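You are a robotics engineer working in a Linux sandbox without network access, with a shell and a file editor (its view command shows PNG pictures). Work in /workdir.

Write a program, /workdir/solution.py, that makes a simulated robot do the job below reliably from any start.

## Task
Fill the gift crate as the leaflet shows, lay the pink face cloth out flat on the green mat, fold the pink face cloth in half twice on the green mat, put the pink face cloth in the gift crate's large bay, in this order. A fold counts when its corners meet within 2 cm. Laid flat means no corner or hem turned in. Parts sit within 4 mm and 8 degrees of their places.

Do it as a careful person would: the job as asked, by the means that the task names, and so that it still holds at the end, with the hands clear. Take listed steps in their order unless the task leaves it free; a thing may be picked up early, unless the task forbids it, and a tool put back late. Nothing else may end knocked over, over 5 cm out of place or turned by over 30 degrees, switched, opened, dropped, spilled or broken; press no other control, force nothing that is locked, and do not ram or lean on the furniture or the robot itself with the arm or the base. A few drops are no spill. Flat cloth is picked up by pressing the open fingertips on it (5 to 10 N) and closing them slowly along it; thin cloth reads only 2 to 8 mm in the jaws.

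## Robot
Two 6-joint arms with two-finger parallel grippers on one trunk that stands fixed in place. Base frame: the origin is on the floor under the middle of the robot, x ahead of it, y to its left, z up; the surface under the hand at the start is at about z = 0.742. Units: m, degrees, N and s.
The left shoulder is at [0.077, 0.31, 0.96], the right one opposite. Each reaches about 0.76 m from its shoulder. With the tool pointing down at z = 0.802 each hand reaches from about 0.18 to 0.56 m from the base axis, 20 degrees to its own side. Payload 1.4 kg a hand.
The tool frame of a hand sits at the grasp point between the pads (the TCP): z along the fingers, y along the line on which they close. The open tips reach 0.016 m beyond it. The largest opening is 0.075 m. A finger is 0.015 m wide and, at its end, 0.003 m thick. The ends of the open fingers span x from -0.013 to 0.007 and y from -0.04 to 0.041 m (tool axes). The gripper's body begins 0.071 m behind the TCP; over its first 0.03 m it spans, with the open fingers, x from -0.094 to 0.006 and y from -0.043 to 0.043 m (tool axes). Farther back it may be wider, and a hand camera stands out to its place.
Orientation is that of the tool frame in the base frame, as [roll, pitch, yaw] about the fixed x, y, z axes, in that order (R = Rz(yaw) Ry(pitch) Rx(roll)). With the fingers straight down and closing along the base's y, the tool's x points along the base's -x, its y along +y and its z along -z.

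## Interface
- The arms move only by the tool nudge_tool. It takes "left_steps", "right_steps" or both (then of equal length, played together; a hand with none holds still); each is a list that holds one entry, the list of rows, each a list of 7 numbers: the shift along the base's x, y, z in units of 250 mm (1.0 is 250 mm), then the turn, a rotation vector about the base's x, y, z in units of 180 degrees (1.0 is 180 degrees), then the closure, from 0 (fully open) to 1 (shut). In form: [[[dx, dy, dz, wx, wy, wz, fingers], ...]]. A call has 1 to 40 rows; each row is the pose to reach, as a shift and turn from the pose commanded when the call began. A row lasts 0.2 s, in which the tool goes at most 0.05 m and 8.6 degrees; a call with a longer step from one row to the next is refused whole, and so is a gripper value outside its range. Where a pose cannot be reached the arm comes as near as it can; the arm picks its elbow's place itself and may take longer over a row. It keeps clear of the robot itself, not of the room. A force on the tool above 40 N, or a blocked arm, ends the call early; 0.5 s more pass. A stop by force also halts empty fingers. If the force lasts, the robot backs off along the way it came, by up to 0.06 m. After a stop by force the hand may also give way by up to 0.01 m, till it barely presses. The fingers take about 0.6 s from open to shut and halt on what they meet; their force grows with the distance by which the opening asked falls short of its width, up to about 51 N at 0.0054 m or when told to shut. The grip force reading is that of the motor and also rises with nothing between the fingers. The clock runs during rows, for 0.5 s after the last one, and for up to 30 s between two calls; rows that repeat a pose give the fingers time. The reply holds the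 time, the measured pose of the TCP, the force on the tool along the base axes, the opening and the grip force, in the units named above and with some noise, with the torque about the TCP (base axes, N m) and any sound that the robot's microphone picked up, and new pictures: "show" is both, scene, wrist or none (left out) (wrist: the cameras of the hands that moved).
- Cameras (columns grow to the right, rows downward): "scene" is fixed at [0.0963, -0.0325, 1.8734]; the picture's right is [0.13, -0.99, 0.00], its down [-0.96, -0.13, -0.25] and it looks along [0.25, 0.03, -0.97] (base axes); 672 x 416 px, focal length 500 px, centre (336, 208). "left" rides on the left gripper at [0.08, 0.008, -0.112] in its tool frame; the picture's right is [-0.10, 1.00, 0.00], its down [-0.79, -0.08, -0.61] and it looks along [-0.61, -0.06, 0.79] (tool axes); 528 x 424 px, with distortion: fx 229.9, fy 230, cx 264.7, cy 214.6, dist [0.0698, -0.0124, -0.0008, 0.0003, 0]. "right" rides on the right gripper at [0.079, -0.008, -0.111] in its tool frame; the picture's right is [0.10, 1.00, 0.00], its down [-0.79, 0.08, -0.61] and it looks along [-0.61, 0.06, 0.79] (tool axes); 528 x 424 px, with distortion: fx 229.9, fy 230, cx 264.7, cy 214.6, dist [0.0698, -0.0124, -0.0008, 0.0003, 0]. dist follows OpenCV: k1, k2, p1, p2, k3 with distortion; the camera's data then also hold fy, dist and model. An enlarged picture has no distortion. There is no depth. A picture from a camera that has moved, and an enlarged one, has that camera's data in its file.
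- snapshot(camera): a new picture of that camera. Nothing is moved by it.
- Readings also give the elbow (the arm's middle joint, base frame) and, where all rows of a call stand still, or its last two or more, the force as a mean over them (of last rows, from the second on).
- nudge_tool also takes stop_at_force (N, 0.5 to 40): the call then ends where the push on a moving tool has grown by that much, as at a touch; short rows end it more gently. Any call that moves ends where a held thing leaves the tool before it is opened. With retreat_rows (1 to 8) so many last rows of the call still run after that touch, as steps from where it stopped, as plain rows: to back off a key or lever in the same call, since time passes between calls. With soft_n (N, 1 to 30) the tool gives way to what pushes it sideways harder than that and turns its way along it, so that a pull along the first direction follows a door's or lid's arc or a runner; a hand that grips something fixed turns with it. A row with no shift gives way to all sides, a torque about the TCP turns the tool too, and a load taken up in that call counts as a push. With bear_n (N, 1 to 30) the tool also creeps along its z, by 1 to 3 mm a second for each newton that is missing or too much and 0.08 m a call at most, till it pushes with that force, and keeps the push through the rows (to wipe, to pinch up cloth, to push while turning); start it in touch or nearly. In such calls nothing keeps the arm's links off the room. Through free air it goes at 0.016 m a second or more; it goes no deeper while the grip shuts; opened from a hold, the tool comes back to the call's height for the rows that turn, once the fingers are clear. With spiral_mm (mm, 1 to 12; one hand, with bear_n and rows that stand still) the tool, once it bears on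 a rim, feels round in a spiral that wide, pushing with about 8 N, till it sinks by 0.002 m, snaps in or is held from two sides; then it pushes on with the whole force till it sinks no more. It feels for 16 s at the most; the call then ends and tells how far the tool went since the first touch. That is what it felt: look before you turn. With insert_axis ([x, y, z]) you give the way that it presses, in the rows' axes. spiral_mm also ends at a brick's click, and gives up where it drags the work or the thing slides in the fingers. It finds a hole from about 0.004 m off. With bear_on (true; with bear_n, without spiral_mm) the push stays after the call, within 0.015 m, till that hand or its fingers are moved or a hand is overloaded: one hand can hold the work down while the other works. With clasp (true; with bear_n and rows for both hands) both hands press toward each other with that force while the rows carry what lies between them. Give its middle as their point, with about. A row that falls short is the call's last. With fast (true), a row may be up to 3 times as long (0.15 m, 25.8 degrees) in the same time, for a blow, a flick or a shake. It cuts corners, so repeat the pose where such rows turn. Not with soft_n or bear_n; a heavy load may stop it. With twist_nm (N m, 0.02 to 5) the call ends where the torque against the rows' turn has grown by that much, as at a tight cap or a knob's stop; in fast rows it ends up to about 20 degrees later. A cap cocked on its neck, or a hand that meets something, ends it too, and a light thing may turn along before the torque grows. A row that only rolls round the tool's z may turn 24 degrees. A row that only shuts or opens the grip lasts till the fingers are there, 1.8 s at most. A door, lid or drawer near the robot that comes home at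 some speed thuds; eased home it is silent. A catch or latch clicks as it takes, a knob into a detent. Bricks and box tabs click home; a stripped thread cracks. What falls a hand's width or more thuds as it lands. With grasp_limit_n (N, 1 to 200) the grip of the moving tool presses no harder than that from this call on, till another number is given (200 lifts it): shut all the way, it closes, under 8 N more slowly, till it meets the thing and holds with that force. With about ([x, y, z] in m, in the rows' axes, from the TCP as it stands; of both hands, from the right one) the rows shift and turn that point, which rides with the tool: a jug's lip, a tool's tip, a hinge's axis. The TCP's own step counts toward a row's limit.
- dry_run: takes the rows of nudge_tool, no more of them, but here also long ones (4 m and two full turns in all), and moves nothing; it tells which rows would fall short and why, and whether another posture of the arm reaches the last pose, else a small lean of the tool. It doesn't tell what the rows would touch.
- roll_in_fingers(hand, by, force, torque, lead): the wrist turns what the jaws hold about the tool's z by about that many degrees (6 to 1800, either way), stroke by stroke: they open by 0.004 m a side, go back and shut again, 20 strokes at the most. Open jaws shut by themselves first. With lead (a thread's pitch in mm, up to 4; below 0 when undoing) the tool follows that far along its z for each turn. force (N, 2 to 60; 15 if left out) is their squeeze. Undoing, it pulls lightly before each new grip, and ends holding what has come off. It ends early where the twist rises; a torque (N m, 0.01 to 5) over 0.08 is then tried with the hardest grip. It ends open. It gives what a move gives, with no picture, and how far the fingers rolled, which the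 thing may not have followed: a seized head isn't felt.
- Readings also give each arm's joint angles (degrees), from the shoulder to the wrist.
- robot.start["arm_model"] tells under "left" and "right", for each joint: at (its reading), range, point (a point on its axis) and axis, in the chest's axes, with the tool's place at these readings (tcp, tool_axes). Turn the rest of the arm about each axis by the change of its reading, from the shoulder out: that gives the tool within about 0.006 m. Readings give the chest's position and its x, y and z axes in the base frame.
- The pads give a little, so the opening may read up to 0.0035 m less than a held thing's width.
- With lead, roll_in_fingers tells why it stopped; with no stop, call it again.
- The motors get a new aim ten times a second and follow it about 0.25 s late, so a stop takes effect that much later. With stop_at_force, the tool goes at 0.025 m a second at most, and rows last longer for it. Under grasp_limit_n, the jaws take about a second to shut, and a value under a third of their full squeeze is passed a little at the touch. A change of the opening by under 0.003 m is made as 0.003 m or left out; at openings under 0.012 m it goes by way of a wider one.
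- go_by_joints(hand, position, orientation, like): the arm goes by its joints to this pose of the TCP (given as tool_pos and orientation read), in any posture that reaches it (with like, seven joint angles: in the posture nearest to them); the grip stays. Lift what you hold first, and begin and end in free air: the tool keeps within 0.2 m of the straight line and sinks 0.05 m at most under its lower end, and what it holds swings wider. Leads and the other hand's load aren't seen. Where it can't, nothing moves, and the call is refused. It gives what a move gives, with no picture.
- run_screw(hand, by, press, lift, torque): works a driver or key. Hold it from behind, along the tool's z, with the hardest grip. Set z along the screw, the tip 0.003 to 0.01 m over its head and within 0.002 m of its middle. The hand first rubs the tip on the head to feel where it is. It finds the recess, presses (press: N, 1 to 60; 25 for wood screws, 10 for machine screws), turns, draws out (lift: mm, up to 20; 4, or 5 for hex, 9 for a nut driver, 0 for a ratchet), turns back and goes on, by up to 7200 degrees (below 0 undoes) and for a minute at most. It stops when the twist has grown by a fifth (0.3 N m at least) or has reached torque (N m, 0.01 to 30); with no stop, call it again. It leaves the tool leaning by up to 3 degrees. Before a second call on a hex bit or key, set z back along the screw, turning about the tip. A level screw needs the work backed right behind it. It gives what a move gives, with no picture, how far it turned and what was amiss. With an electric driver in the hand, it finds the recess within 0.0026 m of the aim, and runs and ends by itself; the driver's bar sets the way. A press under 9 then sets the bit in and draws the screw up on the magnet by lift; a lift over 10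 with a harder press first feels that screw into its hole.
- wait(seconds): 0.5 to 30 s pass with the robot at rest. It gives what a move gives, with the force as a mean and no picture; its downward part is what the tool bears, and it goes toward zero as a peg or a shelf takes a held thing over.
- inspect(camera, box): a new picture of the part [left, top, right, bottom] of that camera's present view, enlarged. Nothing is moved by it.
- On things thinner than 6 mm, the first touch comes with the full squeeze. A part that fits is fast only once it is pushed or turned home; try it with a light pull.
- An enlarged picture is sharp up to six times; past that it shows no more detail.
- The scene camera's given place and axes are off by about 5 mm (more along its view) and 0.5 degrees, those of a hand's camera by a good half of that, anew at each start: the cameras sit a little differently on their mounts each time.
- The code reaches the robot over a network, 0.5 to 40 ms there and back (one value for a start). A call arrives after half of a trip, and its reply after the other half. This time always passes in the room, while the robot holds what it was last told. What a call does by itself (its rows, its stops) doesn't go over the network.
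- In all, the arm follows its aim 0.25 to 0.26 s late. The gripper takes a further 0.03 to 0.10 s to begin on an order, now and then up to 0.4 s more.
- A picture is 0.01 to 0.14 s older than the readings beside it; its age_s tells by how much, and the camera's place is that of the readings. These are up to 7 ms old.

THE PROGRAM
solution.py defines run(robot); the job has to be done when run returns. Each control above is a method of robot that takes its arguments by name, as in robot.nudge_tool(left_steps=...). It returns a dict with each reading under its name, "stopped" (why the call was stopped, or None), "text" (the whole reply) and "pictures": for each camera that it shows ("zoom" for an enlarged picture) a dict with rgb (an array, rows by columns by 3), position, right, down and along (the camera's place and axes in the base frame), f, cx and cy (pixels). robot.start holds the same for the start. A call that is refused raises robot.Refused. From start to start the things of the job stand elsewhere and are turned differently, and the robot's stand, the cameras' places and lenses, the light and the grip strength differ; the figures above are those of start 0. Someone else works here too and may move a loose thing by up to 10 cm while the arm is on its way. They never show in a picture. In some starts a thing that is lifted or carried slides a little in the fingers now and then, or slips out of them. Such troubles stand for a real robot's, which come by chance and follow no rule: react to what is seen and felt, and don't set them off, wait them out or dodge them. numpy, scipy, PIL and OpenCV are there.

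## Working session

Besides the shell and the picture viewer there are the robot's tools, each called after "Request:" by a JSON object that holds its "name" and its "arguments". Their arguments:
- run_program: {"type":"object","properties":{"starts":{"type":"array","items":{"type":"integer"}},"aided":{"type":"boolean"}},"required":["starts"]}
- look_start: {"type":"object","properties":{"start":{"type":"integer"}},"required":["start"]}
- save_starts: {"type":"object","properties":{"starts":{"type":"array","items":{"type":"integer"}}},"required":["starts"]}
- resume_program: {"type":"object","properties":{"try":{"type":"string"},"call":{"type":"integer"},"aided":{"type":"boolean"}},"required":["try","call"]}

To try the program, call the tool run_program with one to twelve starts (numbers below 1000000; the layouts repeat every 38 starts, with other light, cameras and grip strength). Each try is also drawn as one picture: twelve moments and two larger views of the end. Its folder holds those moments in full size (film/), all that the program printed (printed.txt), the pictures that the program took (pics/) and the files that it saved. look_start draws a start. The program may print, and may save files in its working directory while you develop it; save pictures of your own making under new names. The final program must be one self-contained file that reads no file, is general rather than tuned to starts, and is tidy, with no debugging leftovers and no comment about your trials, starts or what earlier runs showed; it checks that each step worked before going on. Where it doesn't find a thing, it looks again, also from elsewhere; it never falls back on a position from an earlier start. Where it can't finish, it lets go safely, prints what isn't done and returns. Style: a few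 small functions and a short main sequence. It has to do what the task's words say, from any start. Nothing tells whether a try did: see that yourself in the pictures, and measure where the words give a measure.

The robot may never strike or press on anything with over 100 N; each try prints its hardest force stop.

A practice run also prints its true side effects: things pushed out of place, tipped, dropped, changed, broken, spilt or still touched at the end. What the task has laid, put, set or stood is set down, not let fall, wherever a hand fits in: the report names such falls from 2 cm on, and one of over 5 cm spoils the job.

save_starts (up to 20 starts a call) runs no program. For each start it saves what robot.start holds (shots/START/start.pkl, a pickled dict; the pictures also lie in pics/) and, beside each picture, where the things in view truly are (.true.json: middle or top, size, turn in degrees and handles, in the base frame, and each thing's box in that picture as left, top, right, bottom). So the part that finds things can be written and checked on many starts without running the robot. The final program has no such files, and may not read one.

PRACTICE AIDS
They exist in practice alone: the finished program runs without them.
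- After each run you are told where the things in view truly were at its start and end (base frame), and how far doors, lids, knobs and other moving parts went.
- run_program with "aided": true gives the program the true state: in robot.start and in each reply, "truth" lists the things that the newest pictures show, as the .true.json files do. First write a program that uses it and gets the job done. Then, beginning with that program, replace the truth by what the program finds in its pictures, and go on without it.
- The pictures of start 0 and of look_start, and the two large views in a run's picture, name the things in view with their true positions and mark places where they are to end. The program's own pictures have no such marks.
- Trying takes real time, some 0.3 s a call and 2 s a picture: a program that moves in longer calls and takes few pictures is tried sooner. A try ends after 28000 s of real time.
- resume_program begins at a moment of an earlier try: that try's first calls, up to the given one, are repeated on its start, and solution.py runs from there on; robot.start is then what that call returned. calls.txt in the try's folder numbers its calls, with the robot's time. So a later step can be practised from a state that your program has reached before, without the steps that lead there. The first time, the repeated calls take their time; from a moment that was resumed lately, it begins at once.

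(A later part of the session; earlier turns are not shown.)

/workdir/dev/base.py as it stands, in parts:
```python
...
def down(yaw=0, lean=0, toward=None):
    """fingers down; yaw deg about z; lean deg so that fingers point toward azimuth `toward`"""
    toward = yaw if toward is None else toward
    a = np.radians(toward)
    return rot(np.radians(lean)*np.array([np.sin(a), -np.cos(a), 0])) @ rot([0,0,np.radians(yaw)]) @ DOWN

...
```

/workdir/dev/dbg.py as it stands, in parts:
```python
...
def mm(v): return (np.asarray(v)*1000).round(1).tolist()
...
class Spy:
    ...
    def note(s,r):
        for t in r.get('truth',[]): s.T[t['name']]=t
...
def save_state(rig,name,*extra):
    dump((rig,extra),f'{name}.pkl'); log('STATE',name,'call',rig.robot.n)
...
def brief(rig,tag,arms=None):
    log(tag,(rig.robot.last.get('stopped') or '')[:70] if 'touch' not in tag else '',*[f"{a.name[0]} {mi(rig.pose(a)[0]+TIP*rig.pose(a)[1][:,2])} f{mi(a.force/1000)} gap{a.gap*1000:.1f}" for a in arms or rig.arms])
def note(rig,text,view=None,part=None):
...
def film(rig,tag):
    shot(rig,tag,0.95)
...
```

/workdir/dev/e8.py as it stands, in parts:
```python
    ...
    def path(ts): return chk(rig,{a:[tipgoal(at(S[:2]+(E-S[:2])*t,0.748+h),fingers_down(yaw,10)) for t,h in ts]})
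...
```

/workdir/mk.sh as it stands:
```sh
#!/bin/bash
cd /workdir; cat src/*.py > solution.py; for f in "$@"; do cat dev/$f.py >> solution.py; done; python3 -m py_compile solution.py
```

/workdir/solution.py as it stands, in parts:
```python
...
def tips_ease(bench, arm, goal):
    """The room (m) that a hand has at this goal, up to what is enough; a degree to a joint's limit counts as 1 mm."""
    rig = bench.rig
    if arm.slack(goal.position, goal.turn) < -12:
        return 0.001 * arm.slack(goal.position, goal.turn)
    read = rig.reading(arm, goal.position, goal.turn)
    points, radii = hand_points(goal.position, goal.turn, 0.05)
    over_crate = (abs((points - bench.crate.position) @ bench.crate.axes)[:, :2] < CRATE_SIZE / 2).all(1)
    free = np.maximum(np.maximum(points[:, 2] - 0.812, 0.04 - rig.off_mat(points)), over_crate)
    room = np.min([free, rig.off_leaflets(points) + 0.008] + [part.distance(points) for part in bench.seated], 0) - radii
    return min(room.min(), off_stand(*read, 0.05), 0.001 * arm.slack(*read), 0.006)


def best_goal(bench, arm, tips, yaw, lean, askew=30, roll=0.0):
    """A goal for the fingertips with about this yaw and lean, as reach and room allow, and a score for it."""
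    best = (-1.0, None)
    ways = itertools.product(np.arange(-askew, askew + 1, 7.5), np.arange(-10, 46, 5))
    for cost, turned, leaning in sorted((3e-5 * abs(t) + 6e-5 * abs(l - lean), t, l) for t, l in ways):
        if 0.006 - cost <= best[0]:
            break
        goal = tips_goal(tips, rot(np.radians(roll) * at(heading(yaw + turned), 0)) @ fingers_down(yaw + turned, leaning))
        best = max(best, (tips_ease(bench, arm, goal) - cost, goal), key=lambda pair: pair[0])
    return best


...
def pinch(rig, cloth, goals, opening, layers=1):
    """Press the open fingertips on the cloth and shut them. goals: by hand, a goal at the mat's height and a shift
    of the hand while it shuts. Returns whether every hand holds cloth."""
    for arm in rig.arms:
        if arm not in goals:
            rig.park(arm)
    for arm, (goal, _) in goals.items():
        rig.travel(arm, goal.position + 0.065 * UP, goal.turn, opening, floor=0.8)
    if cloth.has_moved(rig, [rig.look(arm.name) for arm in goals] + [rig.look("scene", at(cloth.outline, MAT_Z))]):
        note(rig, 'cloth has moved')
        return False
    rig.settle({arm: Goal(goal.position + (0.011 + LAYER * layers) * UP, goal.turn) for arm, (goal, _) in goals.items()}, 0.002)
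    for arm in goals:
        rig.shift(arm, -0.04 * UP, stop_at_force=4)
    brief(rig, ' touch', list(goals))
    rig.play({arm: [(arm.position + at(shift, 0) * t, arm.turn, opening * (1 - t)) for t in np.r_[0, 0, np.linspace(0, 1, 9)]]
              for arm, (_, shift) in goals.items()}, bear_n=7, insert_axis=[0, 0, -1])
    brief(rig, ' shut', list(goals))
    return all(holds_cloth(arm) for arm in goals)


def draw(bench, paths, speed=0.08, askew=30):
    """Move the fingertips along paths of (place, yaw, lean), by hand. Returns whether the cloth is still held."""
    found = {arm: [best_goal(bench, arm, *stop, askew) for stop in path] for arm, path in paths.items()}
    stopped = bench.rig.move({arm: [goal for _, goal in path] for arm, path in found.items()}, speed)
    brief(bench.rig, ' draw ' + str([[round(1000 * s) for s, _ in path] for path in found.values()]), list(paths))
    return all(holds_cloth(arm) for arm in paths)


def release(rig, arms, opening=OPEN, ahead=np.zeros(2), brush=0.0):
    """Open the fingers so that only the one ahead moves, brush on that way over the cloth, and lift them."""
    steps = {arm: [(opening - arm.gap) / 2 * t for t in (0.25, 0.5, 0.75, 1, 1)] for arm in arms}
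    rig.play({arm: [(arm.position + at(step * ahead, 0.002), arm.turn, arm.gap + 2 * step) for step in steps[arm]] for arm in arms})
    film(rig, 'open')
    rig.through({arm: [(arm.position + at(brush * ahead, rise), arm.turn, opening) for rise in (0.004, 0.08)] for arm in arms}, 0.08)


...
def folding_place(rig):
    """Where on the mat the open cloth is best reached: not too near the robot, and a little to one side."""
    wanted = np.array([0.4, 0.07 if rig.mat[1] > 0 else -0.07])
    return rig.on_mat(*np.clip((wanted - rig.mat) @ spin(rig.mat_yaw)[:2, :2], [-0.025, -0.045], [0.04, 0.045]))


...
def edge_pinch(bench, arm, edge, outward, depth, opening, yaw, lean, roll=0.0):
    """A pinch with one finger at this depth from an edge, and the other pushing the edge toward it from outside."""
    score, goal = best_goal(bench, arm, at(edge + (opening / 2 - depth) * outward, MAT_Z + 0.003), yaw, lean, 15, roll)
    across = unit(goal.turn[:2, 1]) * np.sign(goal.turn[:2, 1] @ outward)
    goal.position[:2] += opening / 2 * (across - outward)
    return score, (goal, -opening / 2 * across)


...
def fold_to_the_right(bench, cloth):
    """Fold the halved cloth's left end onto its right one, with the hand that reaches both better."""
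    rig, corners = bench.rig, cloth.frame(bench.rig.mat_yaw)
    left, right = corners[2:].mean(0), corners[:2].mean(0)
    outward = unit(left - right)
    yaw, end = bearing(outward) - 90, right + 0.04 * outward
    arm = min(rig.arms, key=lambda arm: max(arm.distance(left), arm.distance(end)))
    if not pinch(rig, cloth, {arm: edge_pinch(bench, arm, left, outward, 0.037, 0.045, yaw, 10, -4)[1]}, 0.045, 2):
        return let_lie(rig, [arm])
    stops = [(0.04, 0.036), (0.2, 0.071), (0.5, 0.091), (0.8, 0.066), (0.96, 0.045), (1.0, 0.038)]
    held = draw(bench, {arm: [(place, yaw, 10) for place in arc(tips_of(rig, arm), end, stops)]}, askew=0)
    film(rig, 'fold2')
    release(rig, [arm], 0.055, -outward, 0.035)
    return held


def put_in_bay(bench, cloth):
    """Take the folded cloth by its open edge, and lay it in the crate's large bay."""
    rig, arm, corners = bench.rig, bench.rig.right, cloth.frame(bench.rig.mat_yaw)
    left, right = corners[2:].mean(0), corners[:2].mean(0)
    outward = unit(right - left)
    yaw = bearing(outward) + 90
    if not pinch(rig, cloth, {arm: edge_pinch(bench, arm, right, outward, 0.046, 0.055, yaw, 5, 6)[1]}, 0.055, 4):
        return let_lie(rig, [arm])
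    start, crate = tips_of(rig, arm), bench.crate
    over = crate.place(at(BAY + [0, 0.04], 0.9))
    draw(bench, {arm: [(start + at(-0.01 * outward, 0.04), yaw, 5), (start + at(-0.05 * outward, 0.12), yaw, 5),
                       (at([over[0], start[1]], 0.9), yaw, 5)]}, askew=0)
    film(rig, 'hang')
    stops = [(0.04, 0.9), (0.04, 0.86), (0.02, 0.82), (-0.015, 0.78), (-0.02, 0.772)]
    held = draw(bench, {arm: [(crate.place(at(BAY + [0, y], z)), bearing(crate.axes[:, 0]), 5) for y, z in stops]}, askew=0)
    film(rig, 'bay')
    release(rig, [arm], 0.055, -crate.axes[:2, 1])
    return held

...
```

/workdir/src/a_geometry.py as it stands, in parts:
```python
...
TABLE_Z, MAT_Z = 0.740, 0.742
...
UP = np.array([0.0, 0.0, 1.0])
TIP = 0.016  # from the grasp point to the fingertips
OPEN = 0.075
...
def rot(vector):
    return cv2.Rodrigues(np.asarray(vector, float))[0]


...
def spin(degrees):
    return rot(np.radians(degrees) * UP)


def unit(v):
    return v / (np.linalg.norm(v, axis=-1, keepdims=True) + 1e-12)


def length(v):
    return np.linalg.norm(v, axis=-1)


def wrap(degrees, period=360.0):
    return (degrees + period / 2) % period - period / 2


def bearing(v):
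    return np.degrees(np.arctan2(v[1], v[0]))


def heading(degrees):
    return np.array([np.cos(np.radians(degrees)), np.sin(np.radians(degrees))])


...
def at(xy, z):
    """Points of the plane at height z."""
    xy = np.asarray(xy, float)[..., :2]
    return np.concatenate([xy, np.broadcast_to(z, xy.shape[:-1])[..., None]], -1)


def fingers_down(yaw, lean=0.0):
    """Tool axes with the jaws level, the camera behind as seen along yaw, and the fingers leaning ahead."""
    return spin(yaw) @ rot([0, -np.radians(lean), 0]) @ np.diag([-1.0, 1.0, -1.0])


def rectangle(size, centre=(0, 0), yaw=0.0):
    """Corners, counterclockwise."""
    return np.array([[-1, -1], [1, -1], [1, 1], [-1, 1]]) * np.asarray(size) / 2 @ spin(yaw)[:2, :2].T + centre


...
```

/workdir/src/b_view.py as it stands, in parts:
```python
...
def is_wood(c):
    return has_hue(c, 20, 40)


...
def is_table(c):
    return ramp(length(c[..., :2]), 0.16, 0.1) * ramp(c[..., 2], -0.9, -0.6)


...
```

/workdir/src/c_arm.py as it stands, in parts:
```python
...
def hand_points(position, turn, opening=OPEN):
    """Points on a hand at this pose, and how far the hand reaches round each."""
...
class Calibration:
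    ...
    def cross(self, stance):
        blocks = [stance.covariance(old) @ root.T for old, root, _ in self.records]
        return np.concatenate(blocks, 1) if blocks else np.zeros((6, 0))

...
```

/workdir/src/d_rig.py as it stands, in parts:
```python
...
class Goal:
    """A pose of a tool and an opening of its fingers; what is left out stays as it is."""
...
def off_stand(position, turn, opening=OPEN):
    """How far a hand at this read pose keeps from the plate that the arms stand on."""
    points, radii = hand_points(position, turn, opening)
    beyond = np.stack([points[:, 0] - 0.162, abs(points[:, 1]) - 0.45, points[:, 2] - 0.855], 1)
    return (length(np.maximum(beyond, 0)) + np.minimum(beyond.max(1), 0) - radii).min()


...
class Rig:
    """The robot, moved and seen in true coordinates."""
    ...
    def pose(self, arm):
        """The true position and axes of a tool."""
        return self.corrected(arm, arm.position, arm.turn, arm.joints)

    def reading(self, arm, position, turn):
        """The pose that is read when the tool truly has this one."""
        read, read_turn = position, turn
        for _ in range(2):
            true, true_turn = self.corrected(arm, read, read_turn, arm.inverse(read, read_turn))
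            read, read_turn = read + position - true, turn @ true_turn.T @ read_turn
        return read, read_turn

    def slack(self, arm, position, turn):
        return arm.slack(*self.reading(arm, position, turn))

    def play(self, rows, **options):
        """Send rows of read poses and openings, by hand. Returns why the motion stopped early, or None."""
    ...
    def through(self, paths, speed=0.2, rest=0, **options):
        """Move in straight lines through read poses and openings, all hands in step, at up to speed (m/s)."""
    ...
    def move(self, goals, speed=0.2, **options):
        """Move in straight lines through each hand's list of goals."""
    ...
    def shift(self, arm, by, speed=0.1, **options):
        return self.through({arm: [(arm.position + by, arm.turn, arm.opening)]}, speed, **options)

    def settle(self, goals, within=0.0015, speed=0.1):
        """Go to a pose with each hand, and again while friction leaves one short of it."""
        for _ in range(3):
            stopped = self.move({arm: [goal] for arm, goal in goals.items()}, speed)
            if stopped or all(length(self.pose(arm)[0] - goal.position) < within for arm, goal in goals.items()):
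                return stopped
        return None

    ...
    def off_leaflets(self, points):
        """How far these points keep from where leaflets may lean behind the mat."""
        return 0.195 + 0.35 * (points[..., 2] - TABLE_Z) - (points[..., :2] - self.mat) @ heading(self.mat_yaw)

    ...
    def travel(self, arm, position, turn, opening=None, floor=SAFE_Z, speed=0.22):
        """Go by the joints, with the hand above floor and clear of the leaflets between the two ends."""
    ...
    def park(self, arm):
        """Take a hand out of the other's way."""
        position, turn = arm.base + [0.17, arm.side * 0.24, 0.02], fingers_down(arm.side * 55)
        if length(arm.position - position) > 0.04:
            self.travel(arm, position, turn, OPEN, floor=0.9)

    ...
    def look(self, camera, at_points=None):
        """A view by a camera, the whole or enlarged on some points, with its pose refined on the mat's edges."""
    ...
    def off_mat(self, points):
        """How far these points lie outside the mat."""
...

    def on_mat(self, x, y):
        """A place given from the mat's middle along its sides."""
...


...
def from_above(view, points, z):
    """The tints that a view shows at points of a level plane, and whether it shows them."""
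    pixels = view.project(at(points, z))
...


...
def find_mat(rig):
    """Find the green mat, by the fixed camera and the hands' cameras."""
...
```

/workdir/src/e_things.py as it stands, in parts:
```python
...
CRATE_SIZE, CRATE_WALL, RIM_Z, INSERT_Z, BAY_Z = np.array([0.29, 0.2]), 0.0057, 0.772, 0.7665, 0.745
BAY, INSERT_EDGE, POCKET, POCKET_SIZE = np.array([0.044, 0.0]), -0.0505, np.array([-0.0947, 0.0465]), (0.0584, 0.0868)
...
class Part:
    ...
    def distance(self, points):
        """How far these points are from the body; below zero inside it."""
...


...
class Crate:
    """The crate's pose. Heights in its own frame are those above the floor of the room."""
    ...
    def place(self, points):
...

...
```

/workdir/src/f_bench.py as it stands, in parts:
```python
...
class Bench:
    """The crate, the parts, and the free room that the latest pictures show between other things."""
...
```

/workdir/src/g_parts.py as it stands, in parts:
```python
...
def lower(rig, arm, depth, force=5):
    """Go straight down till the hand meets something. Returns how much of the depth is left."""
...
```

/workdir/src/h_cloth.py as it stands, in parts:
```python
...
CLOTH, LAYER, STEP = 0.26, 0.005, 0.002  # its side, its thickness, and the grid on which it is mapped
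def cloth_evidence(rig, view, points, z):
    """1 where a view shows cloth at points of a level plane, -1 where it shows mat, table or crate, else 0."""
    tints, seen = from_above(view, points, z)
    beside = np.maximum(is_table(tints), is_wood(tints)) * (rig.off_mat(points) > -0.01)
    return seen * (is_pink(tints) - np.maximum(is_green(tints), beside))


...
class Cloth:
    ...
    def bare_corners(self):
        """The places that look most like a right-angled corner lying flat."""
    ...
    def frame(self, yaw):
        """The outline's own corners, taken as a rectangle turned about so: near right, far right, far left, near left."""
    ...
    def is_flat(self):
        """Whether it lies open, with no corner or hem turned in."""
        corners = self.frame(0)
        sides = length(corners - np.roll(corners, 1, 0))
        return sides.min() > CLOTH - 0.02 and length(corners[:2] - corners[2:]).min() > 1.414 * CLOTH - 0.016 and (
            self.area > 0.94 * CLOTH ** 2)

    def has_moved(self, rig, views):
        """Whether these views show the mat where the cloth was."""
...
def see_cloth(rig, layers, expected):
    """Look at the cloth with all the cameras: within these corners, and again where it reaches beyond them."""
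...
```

```bash
cd /workdir && cp src/i_fold.py tmp/i_fold_029.py && cat > src/i_fold.py <<'E'


# ---------------------------------------------------------------- handling the cloth

@dataclass
class Pinch:
    """Where a hand sets its open fingers down. Given an outward way, only the finger on that side moves, step lower."""
    goal: Goal
    outward: np.ndarray = field(default_factory=lambda: np.zeros(2))
    step: float = 0.0


def tips_of(rig, arm):
    position, turn = rig.pose(arm)
    return position + TIP * turn[:, 2]


def tips_ease(bench, arm, goal):
    """The room (m) that a hand has at this goal, up to what is enough; a degree to a joint's limit counts as 1 mm."""
    rig = bench.rig
    if arm.slack(goal.position, goal.turn) < -12:
        return 0.001 * arm.slack(goal.position, goal.turn)
    read = rig.reading(arm, goal.position, goal.turn)
    points, radii = hand_points(goal.position, goal.turn, 0.05)
    over_crate = (abs((points - bench.crate.position) @ bench.crate.axes)[:, :2] < CRATE_SIZE / 2).all(1)
    free = np.maximum(np.maximum(points[:, 2] - 0.812, 0.04 - rig.off_mat(points)), over_crate)
    room = np.min([free, rig.off_leaflets(points) + 0.008] + [part.distance(points) for part in bench.seated], 0) - radii
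    return min(room.min(), off_stand(*read, 0.05), 0.001 * arm.slack(*read), 0.006)


def best_goal(bench, arm, tips, yaw, lean, askew=30, tilt=np.eye(3)):
    """A goal for the fingertips with about this yaw and lean, as reach and room allow, and a score for it."""
    best = (-1.0, None)
    ways = itertools.product(np.arange(-askew, askew + 1, 7.5), np.arange(-10, 46, 5))
    for cost, turned, leaning in sorted((3e-5 * abs(t) + 6e-5 * abs(l - lean), t, l) for t, l in ways):
        if 0.006 - cost <= best[0]:
            break
        turn = tilt @ fingers_down(yaw + turned, leaning)
        goal = Goal(tips - TIP * turn[:, 2], turn)
        best = max(best, (tips_ease(bench, arm, goal) - cost, goal), key=lambda pair: pair[0])
    return best


def dip(outward, step, gap):
    """The tilt that sets the outer of two fingertips lower by step, or by half their gap if that is less."""
    return rot(np.arcsin(min(step / max(gap, 1e-3), 0.5)) * np.cross(UP, at(outward, 0)))


def finger_rows(arm, outward, opening, count, step=0.0):
    """Rows that bring the fingers to an opening while the inner one stays where it is."""
    inner = np.sign(arm.turn[:2, 1] @ outward) * np.array([0, -0.5, 0])
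    still, rows = arm.position + arm.turn @ (inner * arm.gap + TIP * UP), []
    for gap in np.linspace(arm.gap, opening, count):
        turn = dip(outward, step, gap) @ dip(outward, step, arm.gap).T @ arm.turn
        rows.append((still - turn @ (inner * gap + TIP * UP), turn, gap))
    return rows


def holds_cloth(arm):
    return arm.opening == 0 and arm.gap > 0.0015


def pinch(rig, cloth, pinches, opening, layers=1):
    """Press the open fingertips on the cloth and shut them. Returns where each hand set down, or None if one has nothing."""
    for arm in rig.arms:
        if arm not in pinches:
            rig.park(arm)
    goals = {arm: one.goal for arm, one in pinches.items()}
    for arm, goal in goals.items():
        rig.travel(arm, goal.position + 0.065 * UP, goal.turn, opening, floor=0.8)
    if cloth.has_moved(rig, [rig.look(arm.name) for arm in goals] + [rig.look("scene", at(cloth.outline, MAT_Z))]):
        note(rig, 'cloth has moved')
        return None
    rig.settle({arm: Goal(goal.position + (0.011 + LAYER * layers) * UP, goal.turn) for arm, goal in goals.items()}, 0.002)
    for arm in goals:
        rig.shift(arm, -0.04 * UP, stop_at_force=4)
    brief(rig, ' touch', list(goals))
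    places = {arm: tips_of(rig, arm) for arm in goals}
    if max(place[2] for place in places.values()) < MAT_Z + 0.012 + LAYER * layers:
        for _ in range(3):
            rows = {arm: finger_rows(arm, one.outward, 0, 11, one.step) for arm, one in pinches.items()}
            if not rig.play({arm: path[:1] * 2 + path for arm, path in rows.items()}, bear_n=7, insert_axis=[0, 0, -1]):
                break
    brief(rig, ' shut', list(goals))
    if all(holds_cloth(arm) and arm.gap < 0.008 + 0.003 * layers for arm in goals):
        return {arm: place[:2] for arm, place in places.items()}
    release(rig, goals)
    return None


def draw(bench, paths, askew=30, exactly=False):
    """Move the fingertips along paths of (place, yaw, lean), by hand. Returns whether the cloth is still held."""
    rig = bench.rig
    goals = {arm: [best_goal(bench, arm, *stop, askew)[1] for stop in path] for arm, path in paths.items()}
    rig.move(goals, 0.08)
    if exactly:
        brief(rig, '  first', list(paths))
        for arm in paths:
            rig.look(arm.name)
        rig.settle({arm: path[-1] for arm, path in goals.items()})
    brief(rig, ' draw', list(paths))
    return all(holds_cloth(arm) for arm in paths)


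def release(rig, arms, opening=OPEN, ahead=np.zeros(2), brush=0.0):
    """Open the fingers so that only the one ahead moves, brush on that way over the cloth, and lift them."""
    rig.play({arm: [(p + 0.002 * UP, turn, gap) for p, turn, gap in finger_rows(arm, ahead, opening, 6)] for arm in arms})
    film(rig, 'open')
    rig.through({arm: [(arm.position + at(brush * ahead, rise), arm.turn, opening) for rise in (0.004, 0.08)] for arm in arms}, 0.08)


def folding_place(rig):
    """Where on the mat the open cloth is best reached: not too near the robot, and a little to one side."""
    wanted = np.array([0.4, 0.07 if rig.mat[1] > 0 else -0.07])
    return rig.on_mat(*np.clip((wanted - rig.mat) @ spin(rig.mat_yaw)[:2, :2], [-0.025, -0.02], [0.04, 0.045]))


def corner_grips(bench, cloth, inset):
    """Pinches of two corners that seem to share a side, the most promising first, each pair with the side it faces:
    1 away from the robot, -1 toward it."""
    found = []
    for left, right in itertools.permutations(cloth.bare_corners(), 2):
        across, yaw = length(left.place - right.place), wrap(bearing(left.place - right.place) - 90)
        sides = (cloth.outline - left.place) @ heading(yaw)
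        if 0.11 < across < CLOTH + 0.012 and abs(yaw) < 100:
            goals = [best_goal(bench, arm, at(corner.place + inset * corner.inward, MAT_Z + 0.003), yaw, 20, 45)
                     for arm, corner in zip(bench.rig.arms, (left, right))]
            score = 2 * (left.score + right.score) + 4 * across - 3 * min(sides.max(), -sides.min()) + 30 * min(s for s, _ in goals)
            facing = 1 if sides.mean() < 0 else -1
            found.append((score + 0.1 * facing, facing, {arm: Pinch(goal) for arm, (_, goal) in zip(bench.rig.arms, goals)}))
    note(bench.rig, 'grips ' + str([(round(float(s), 2), f) for s, f, _ in sorted(found, key=lambda pair: -pair[0])[:4]]))
    return [grip[1:] for grip in sorted(found, key=lambda grip: -grip[0])]


def spread(bench, cloth, misses):
    """Lift the cloth by two corners, and lay it down again with these ahead. Each earlier miss alters the pinch."""
    rig, size = bench.rig, (1.0, 0.65)[misses % 2]
    grips = corner_grips(bench, cloth, 0.032 * size)
    facing, pinches = grips[misses // 2 % len(grips)]
    if not pinch(rig, cloth, pinches, 0.05 * size):
        return False
    apart = min(length(tips_of(rig, rig.left) - tips_of(rig, rig.right)) + 0.04, CLOTH - 0.065 * size)
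    middle, axes = folding_place(rig), spin(rig.mat_yaw)[:2, :2]
    rig.through({arm: [(arm.position + 0.08 * UP, arm.turn, 0)] for arm in rig.arms}, 0.1)
    for stops in ([(0.02, 1.0), (-0.14, 1.01)], [(-0.09, 0.955), (-0.01, 0.87), (0.07, 0.785), (0.095, 0.768)]):
        draw(bench, {arm: [(at(middle + axes @ [facing * x, arm.side * apart / 2], z), rig.mat_yaw, 10 + 15 * facing)
                           for x, z in stops] for arm in rig.arms})
    release(rig, rig.arms)
    return True


def edge_pinch(bench, arm, edge, outward, depth, opening, yaw, lean, step=0.0):
    """A pinch with one finger at this depth from an edge, and the other pushing the edge toward it from outside."""
    tips = at(edge + (opening / 2 - depth) * outward, MAT_Z + 0.003)
    goal = best_goal(bench, arm, tips, yaw, lean, 15, dip(outward, step, opening))[1]
    across = unit(goal.turn[:2, 1]) * np.sign(goal.turn[:2, 1] @ outward)
    goal.position[:2] += opening / 2 * (across - outward)
    return Pinch(goal, across, step)


def turn_over(bench, ends, heights, stance, askew):
    """Take the pinched edge in an arc to these ends. stance(arm, share) gives a hand's yaw and lean on the way."""
    paths = {}
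    for arm, end in ends.items():
        start = tips_of(bench.rig, arm)[:2]
        paths[arm] = [(at(start + share * (end - start), MAT_Z + height), *stance(arm, share))
                      for share, height in zip((0.04, 0.2, 0.5, 0.8, 0.96, 1.0), heights)]
    draw(bench, {arm: path[:3] for arm, path in paths.items()}, askew)
    draw(bench, {arm: path[3:] for arm, path in paths.items()}, askew, exactly=True)


def fold_toward_robot(bench, cloth):
    """Fold the open cloth's far corners onto its near ones, with both hands. They are laid a little to the right,
    since the second fold makes the inner layer longer."""
    rig, corners = bench.rig, cloth.frame(bench.rig.mat_yaw)
    ahead = unit(corners[1] + corners[2] - corners[0] - corners[3])
    yaw, sides = bearing(ahead), {rig.left: corners[[2, 3]], rig.right: corners[[1, 0]]}
    pinches = {arm: edge_pinch(bench, arm, far + 0.014 * heading(yaw - 90 * arm.side), heading(yaw + 15 * arm.side),
                               0.032, 0.04, yaw - 75 * arm.side, 20) for arm, (far, _) in sides.items()}
    places, ends = pinch(rig, cloth, pinches, 0.04), {}
    if not places:
        return False
    for arm, (far, near) in sides.items():
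        held = places[arm] - 0.02 * pinches[arm].outward - far
        ends[arm] = near + held + (0.005 - 2 * held @ ahead) * ahead + 0.006 * heading(yaw - 90)
    turn_over(bench, ends, (0.03, 0.07, 0.09, 0.06, 0.031, 0.023), lambda arm, share: (yaw - arm.side * (75 + 20 * share), 20), 30)
    film(rig, 'fold1')
    release(rig, rig.arms, 0.05, -ahead, 0.03)
    return True


def fold_to_the_right(bench, cloth, lowest_corners):
    """Fold the halved cloth's left end onto its right one, with the hand that reaches both better."""
    rig, corners = bench.rig, cloth.frame(bench.rig.mat_yaw)[[0, 3]]
    right, left = lowest_corners if length(corners - lowest_corners).max() < 0.022 else corners
    outward = unit(left - right)
    yaw = bearing(outward) - 90
    edge = left + 0.06 * heading(yaw)
    arm = min(rig.arms, key=lambda arm: max(arm.distance(edge), arm.distance(edge - 0.22 * outward)))
    one = edge_pinch(bench, arm, edge, outward, 0.044, 0.052, yaw, 10, 0.004)
    places = pinch(rig, cloth, {arm: one}, 0.052, 2)
    if not places:
        return False
    held = places[arm] - 0.026 * one.outward - left
    end = right + held - (2 * held @ outward + 0.013) * outward
    turn_over(bench, {arm: end}, (0.034, 0.069, 0.089, 0.064, 0.042, 0.035), lambda arm, share: (yaw, 10), 0)
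    film(rig, 'fold2')
    release(rig, [arm], 0.055, -outward, 0.035)
    return True


def put_in_bay(bench, cloth):
    """Take the folded cloth by its open edge, and lay it in the crate's large bay."""
    rig, arm, corners = bench.rig, bench.rig.right, cloth.frame(bench.rig.mat_yaw)
    left, right = corners[2:].mean(0), corners[:2].mean(0)
    outward = unit(right - left)
    yaw = bearing(outward) + 90
    if not pinch(rig, cloth, {arm: edge_pinch(bench, arm, right, outward, 0.052, 0.062, yaw, 5, 0.011)}, 0.062, 4):
        return False
    start, crate = tips_of(rig, arm), bench.crate
    over = crate.place(at(BAY + [0, 0.04], 0.9))
    draw(bench, {arm: [(start + at(-0.01 * outward, 0.04), yaw, 5), (start + at(-0.05 * outward, 0.12), yaw, 5),
                       (at([over[0], start[1]], 0.9), yaw, 5)]}, askew=0)
    film(rig, 'hang')
    stops = [(0.04, 0.9), (0.04, 0.86), (0.02, 0.82), (-0.015, 0.78), (-0.02, 0.772)]
    draw(bench, {arm: [(crate.place(at(BAY + [0, y], z)), bearing(crate.axes[:, 0]), 5) for y, z in stops]}, askew=0)
    film(rig, 'bay')
    release(rig, [arm], 0.055, -crate.axes[:2, 1])
    return True
E
python3 - <<'E'
import re
p='/workdir/src/h_cloth.py'; s=open(p).read()
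s=s.replace('''    tints, seen = from_above(view, points, z)
    beside = np.maximum(is_table(tints), is_wood(tints)) * (rig.off_mat(points) > -0.01)
''','''    tints, seen = from_above(view, points, z)
    no_arm = view.hidden.any()
    beside = np.maximum(is_table(tints) * no_arm, is_wood(tints)) * (rig.off_mat(points) > -0.01)
''')
s=s.replace("sides.min() > CLOTH - 0.02 and length(corners[:2] - corners[2:]).min() > 1.414 * CLOTH - 0.016","sides.min() > CLOTH - 0.008 and length(corners[:2] - corners[2:]).min() > 1.414 * CLOTH - 0.008")
open(p,'w').write(s)
E
cat > dev/c2.py <<'E'
def cloth_only(robot):
    rig=Rig(Spy(robot)); find_mat(rig); rig.look('scene'); bench=Bench(rig)
    bench.crate=Crate(at(rig.on_mat(-0.025,-0.325),RIM_Z),spin(rig.mat_yaw))
    for p in bench.parts: p.position=bench.crate.place(p.place); bench.seated.append(p)
    return rig,bench
def run(robot):
    rig,bench=cloth_only(robot); where=rectangle((0.25,0.3),rig.mat); misses=0
    for i in range(5):
        cloth=see_cloth(rig,1,where)
        if cloth.is_flat(): break
        if i==4: return
        if spread(bench,cloth,misses): misses=0; where=rectangle((CLOTH+0.02,CLOTH+0.02),folding_place(rig))
        else: misses+=1
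    save_state(rig,'flat',bench,cloth); q=cloth.frame(0); low=q[[0,3]]
    if not fold_toward_robot(bench,cloth): return
    cloth=see_cloth(rig,2,np.array([q[0],(q[0]+q[1])/2,(q[2]+q[3])/2,q[3]])); save_state(rig,'fold1',bench,cloth,low); q=cloth.frame(0)
    if not fold_to_the_right(bench,cloth,low): return
    cloth=see_cloth(rig,4,np.array([q[0],q[1],(q[1]+q[2])/2,(q[0]+q[3])/2])); save_state(rig,'fold2',bench,cloth)
    if put_in_bay(bench,cloth): see_cloth(rig,4,rectangle((0.14,0.14),bench.crate.place(at(BAY,0))[:2]))
E
./mk.sh dbg c2
```

```text
(no output)
```

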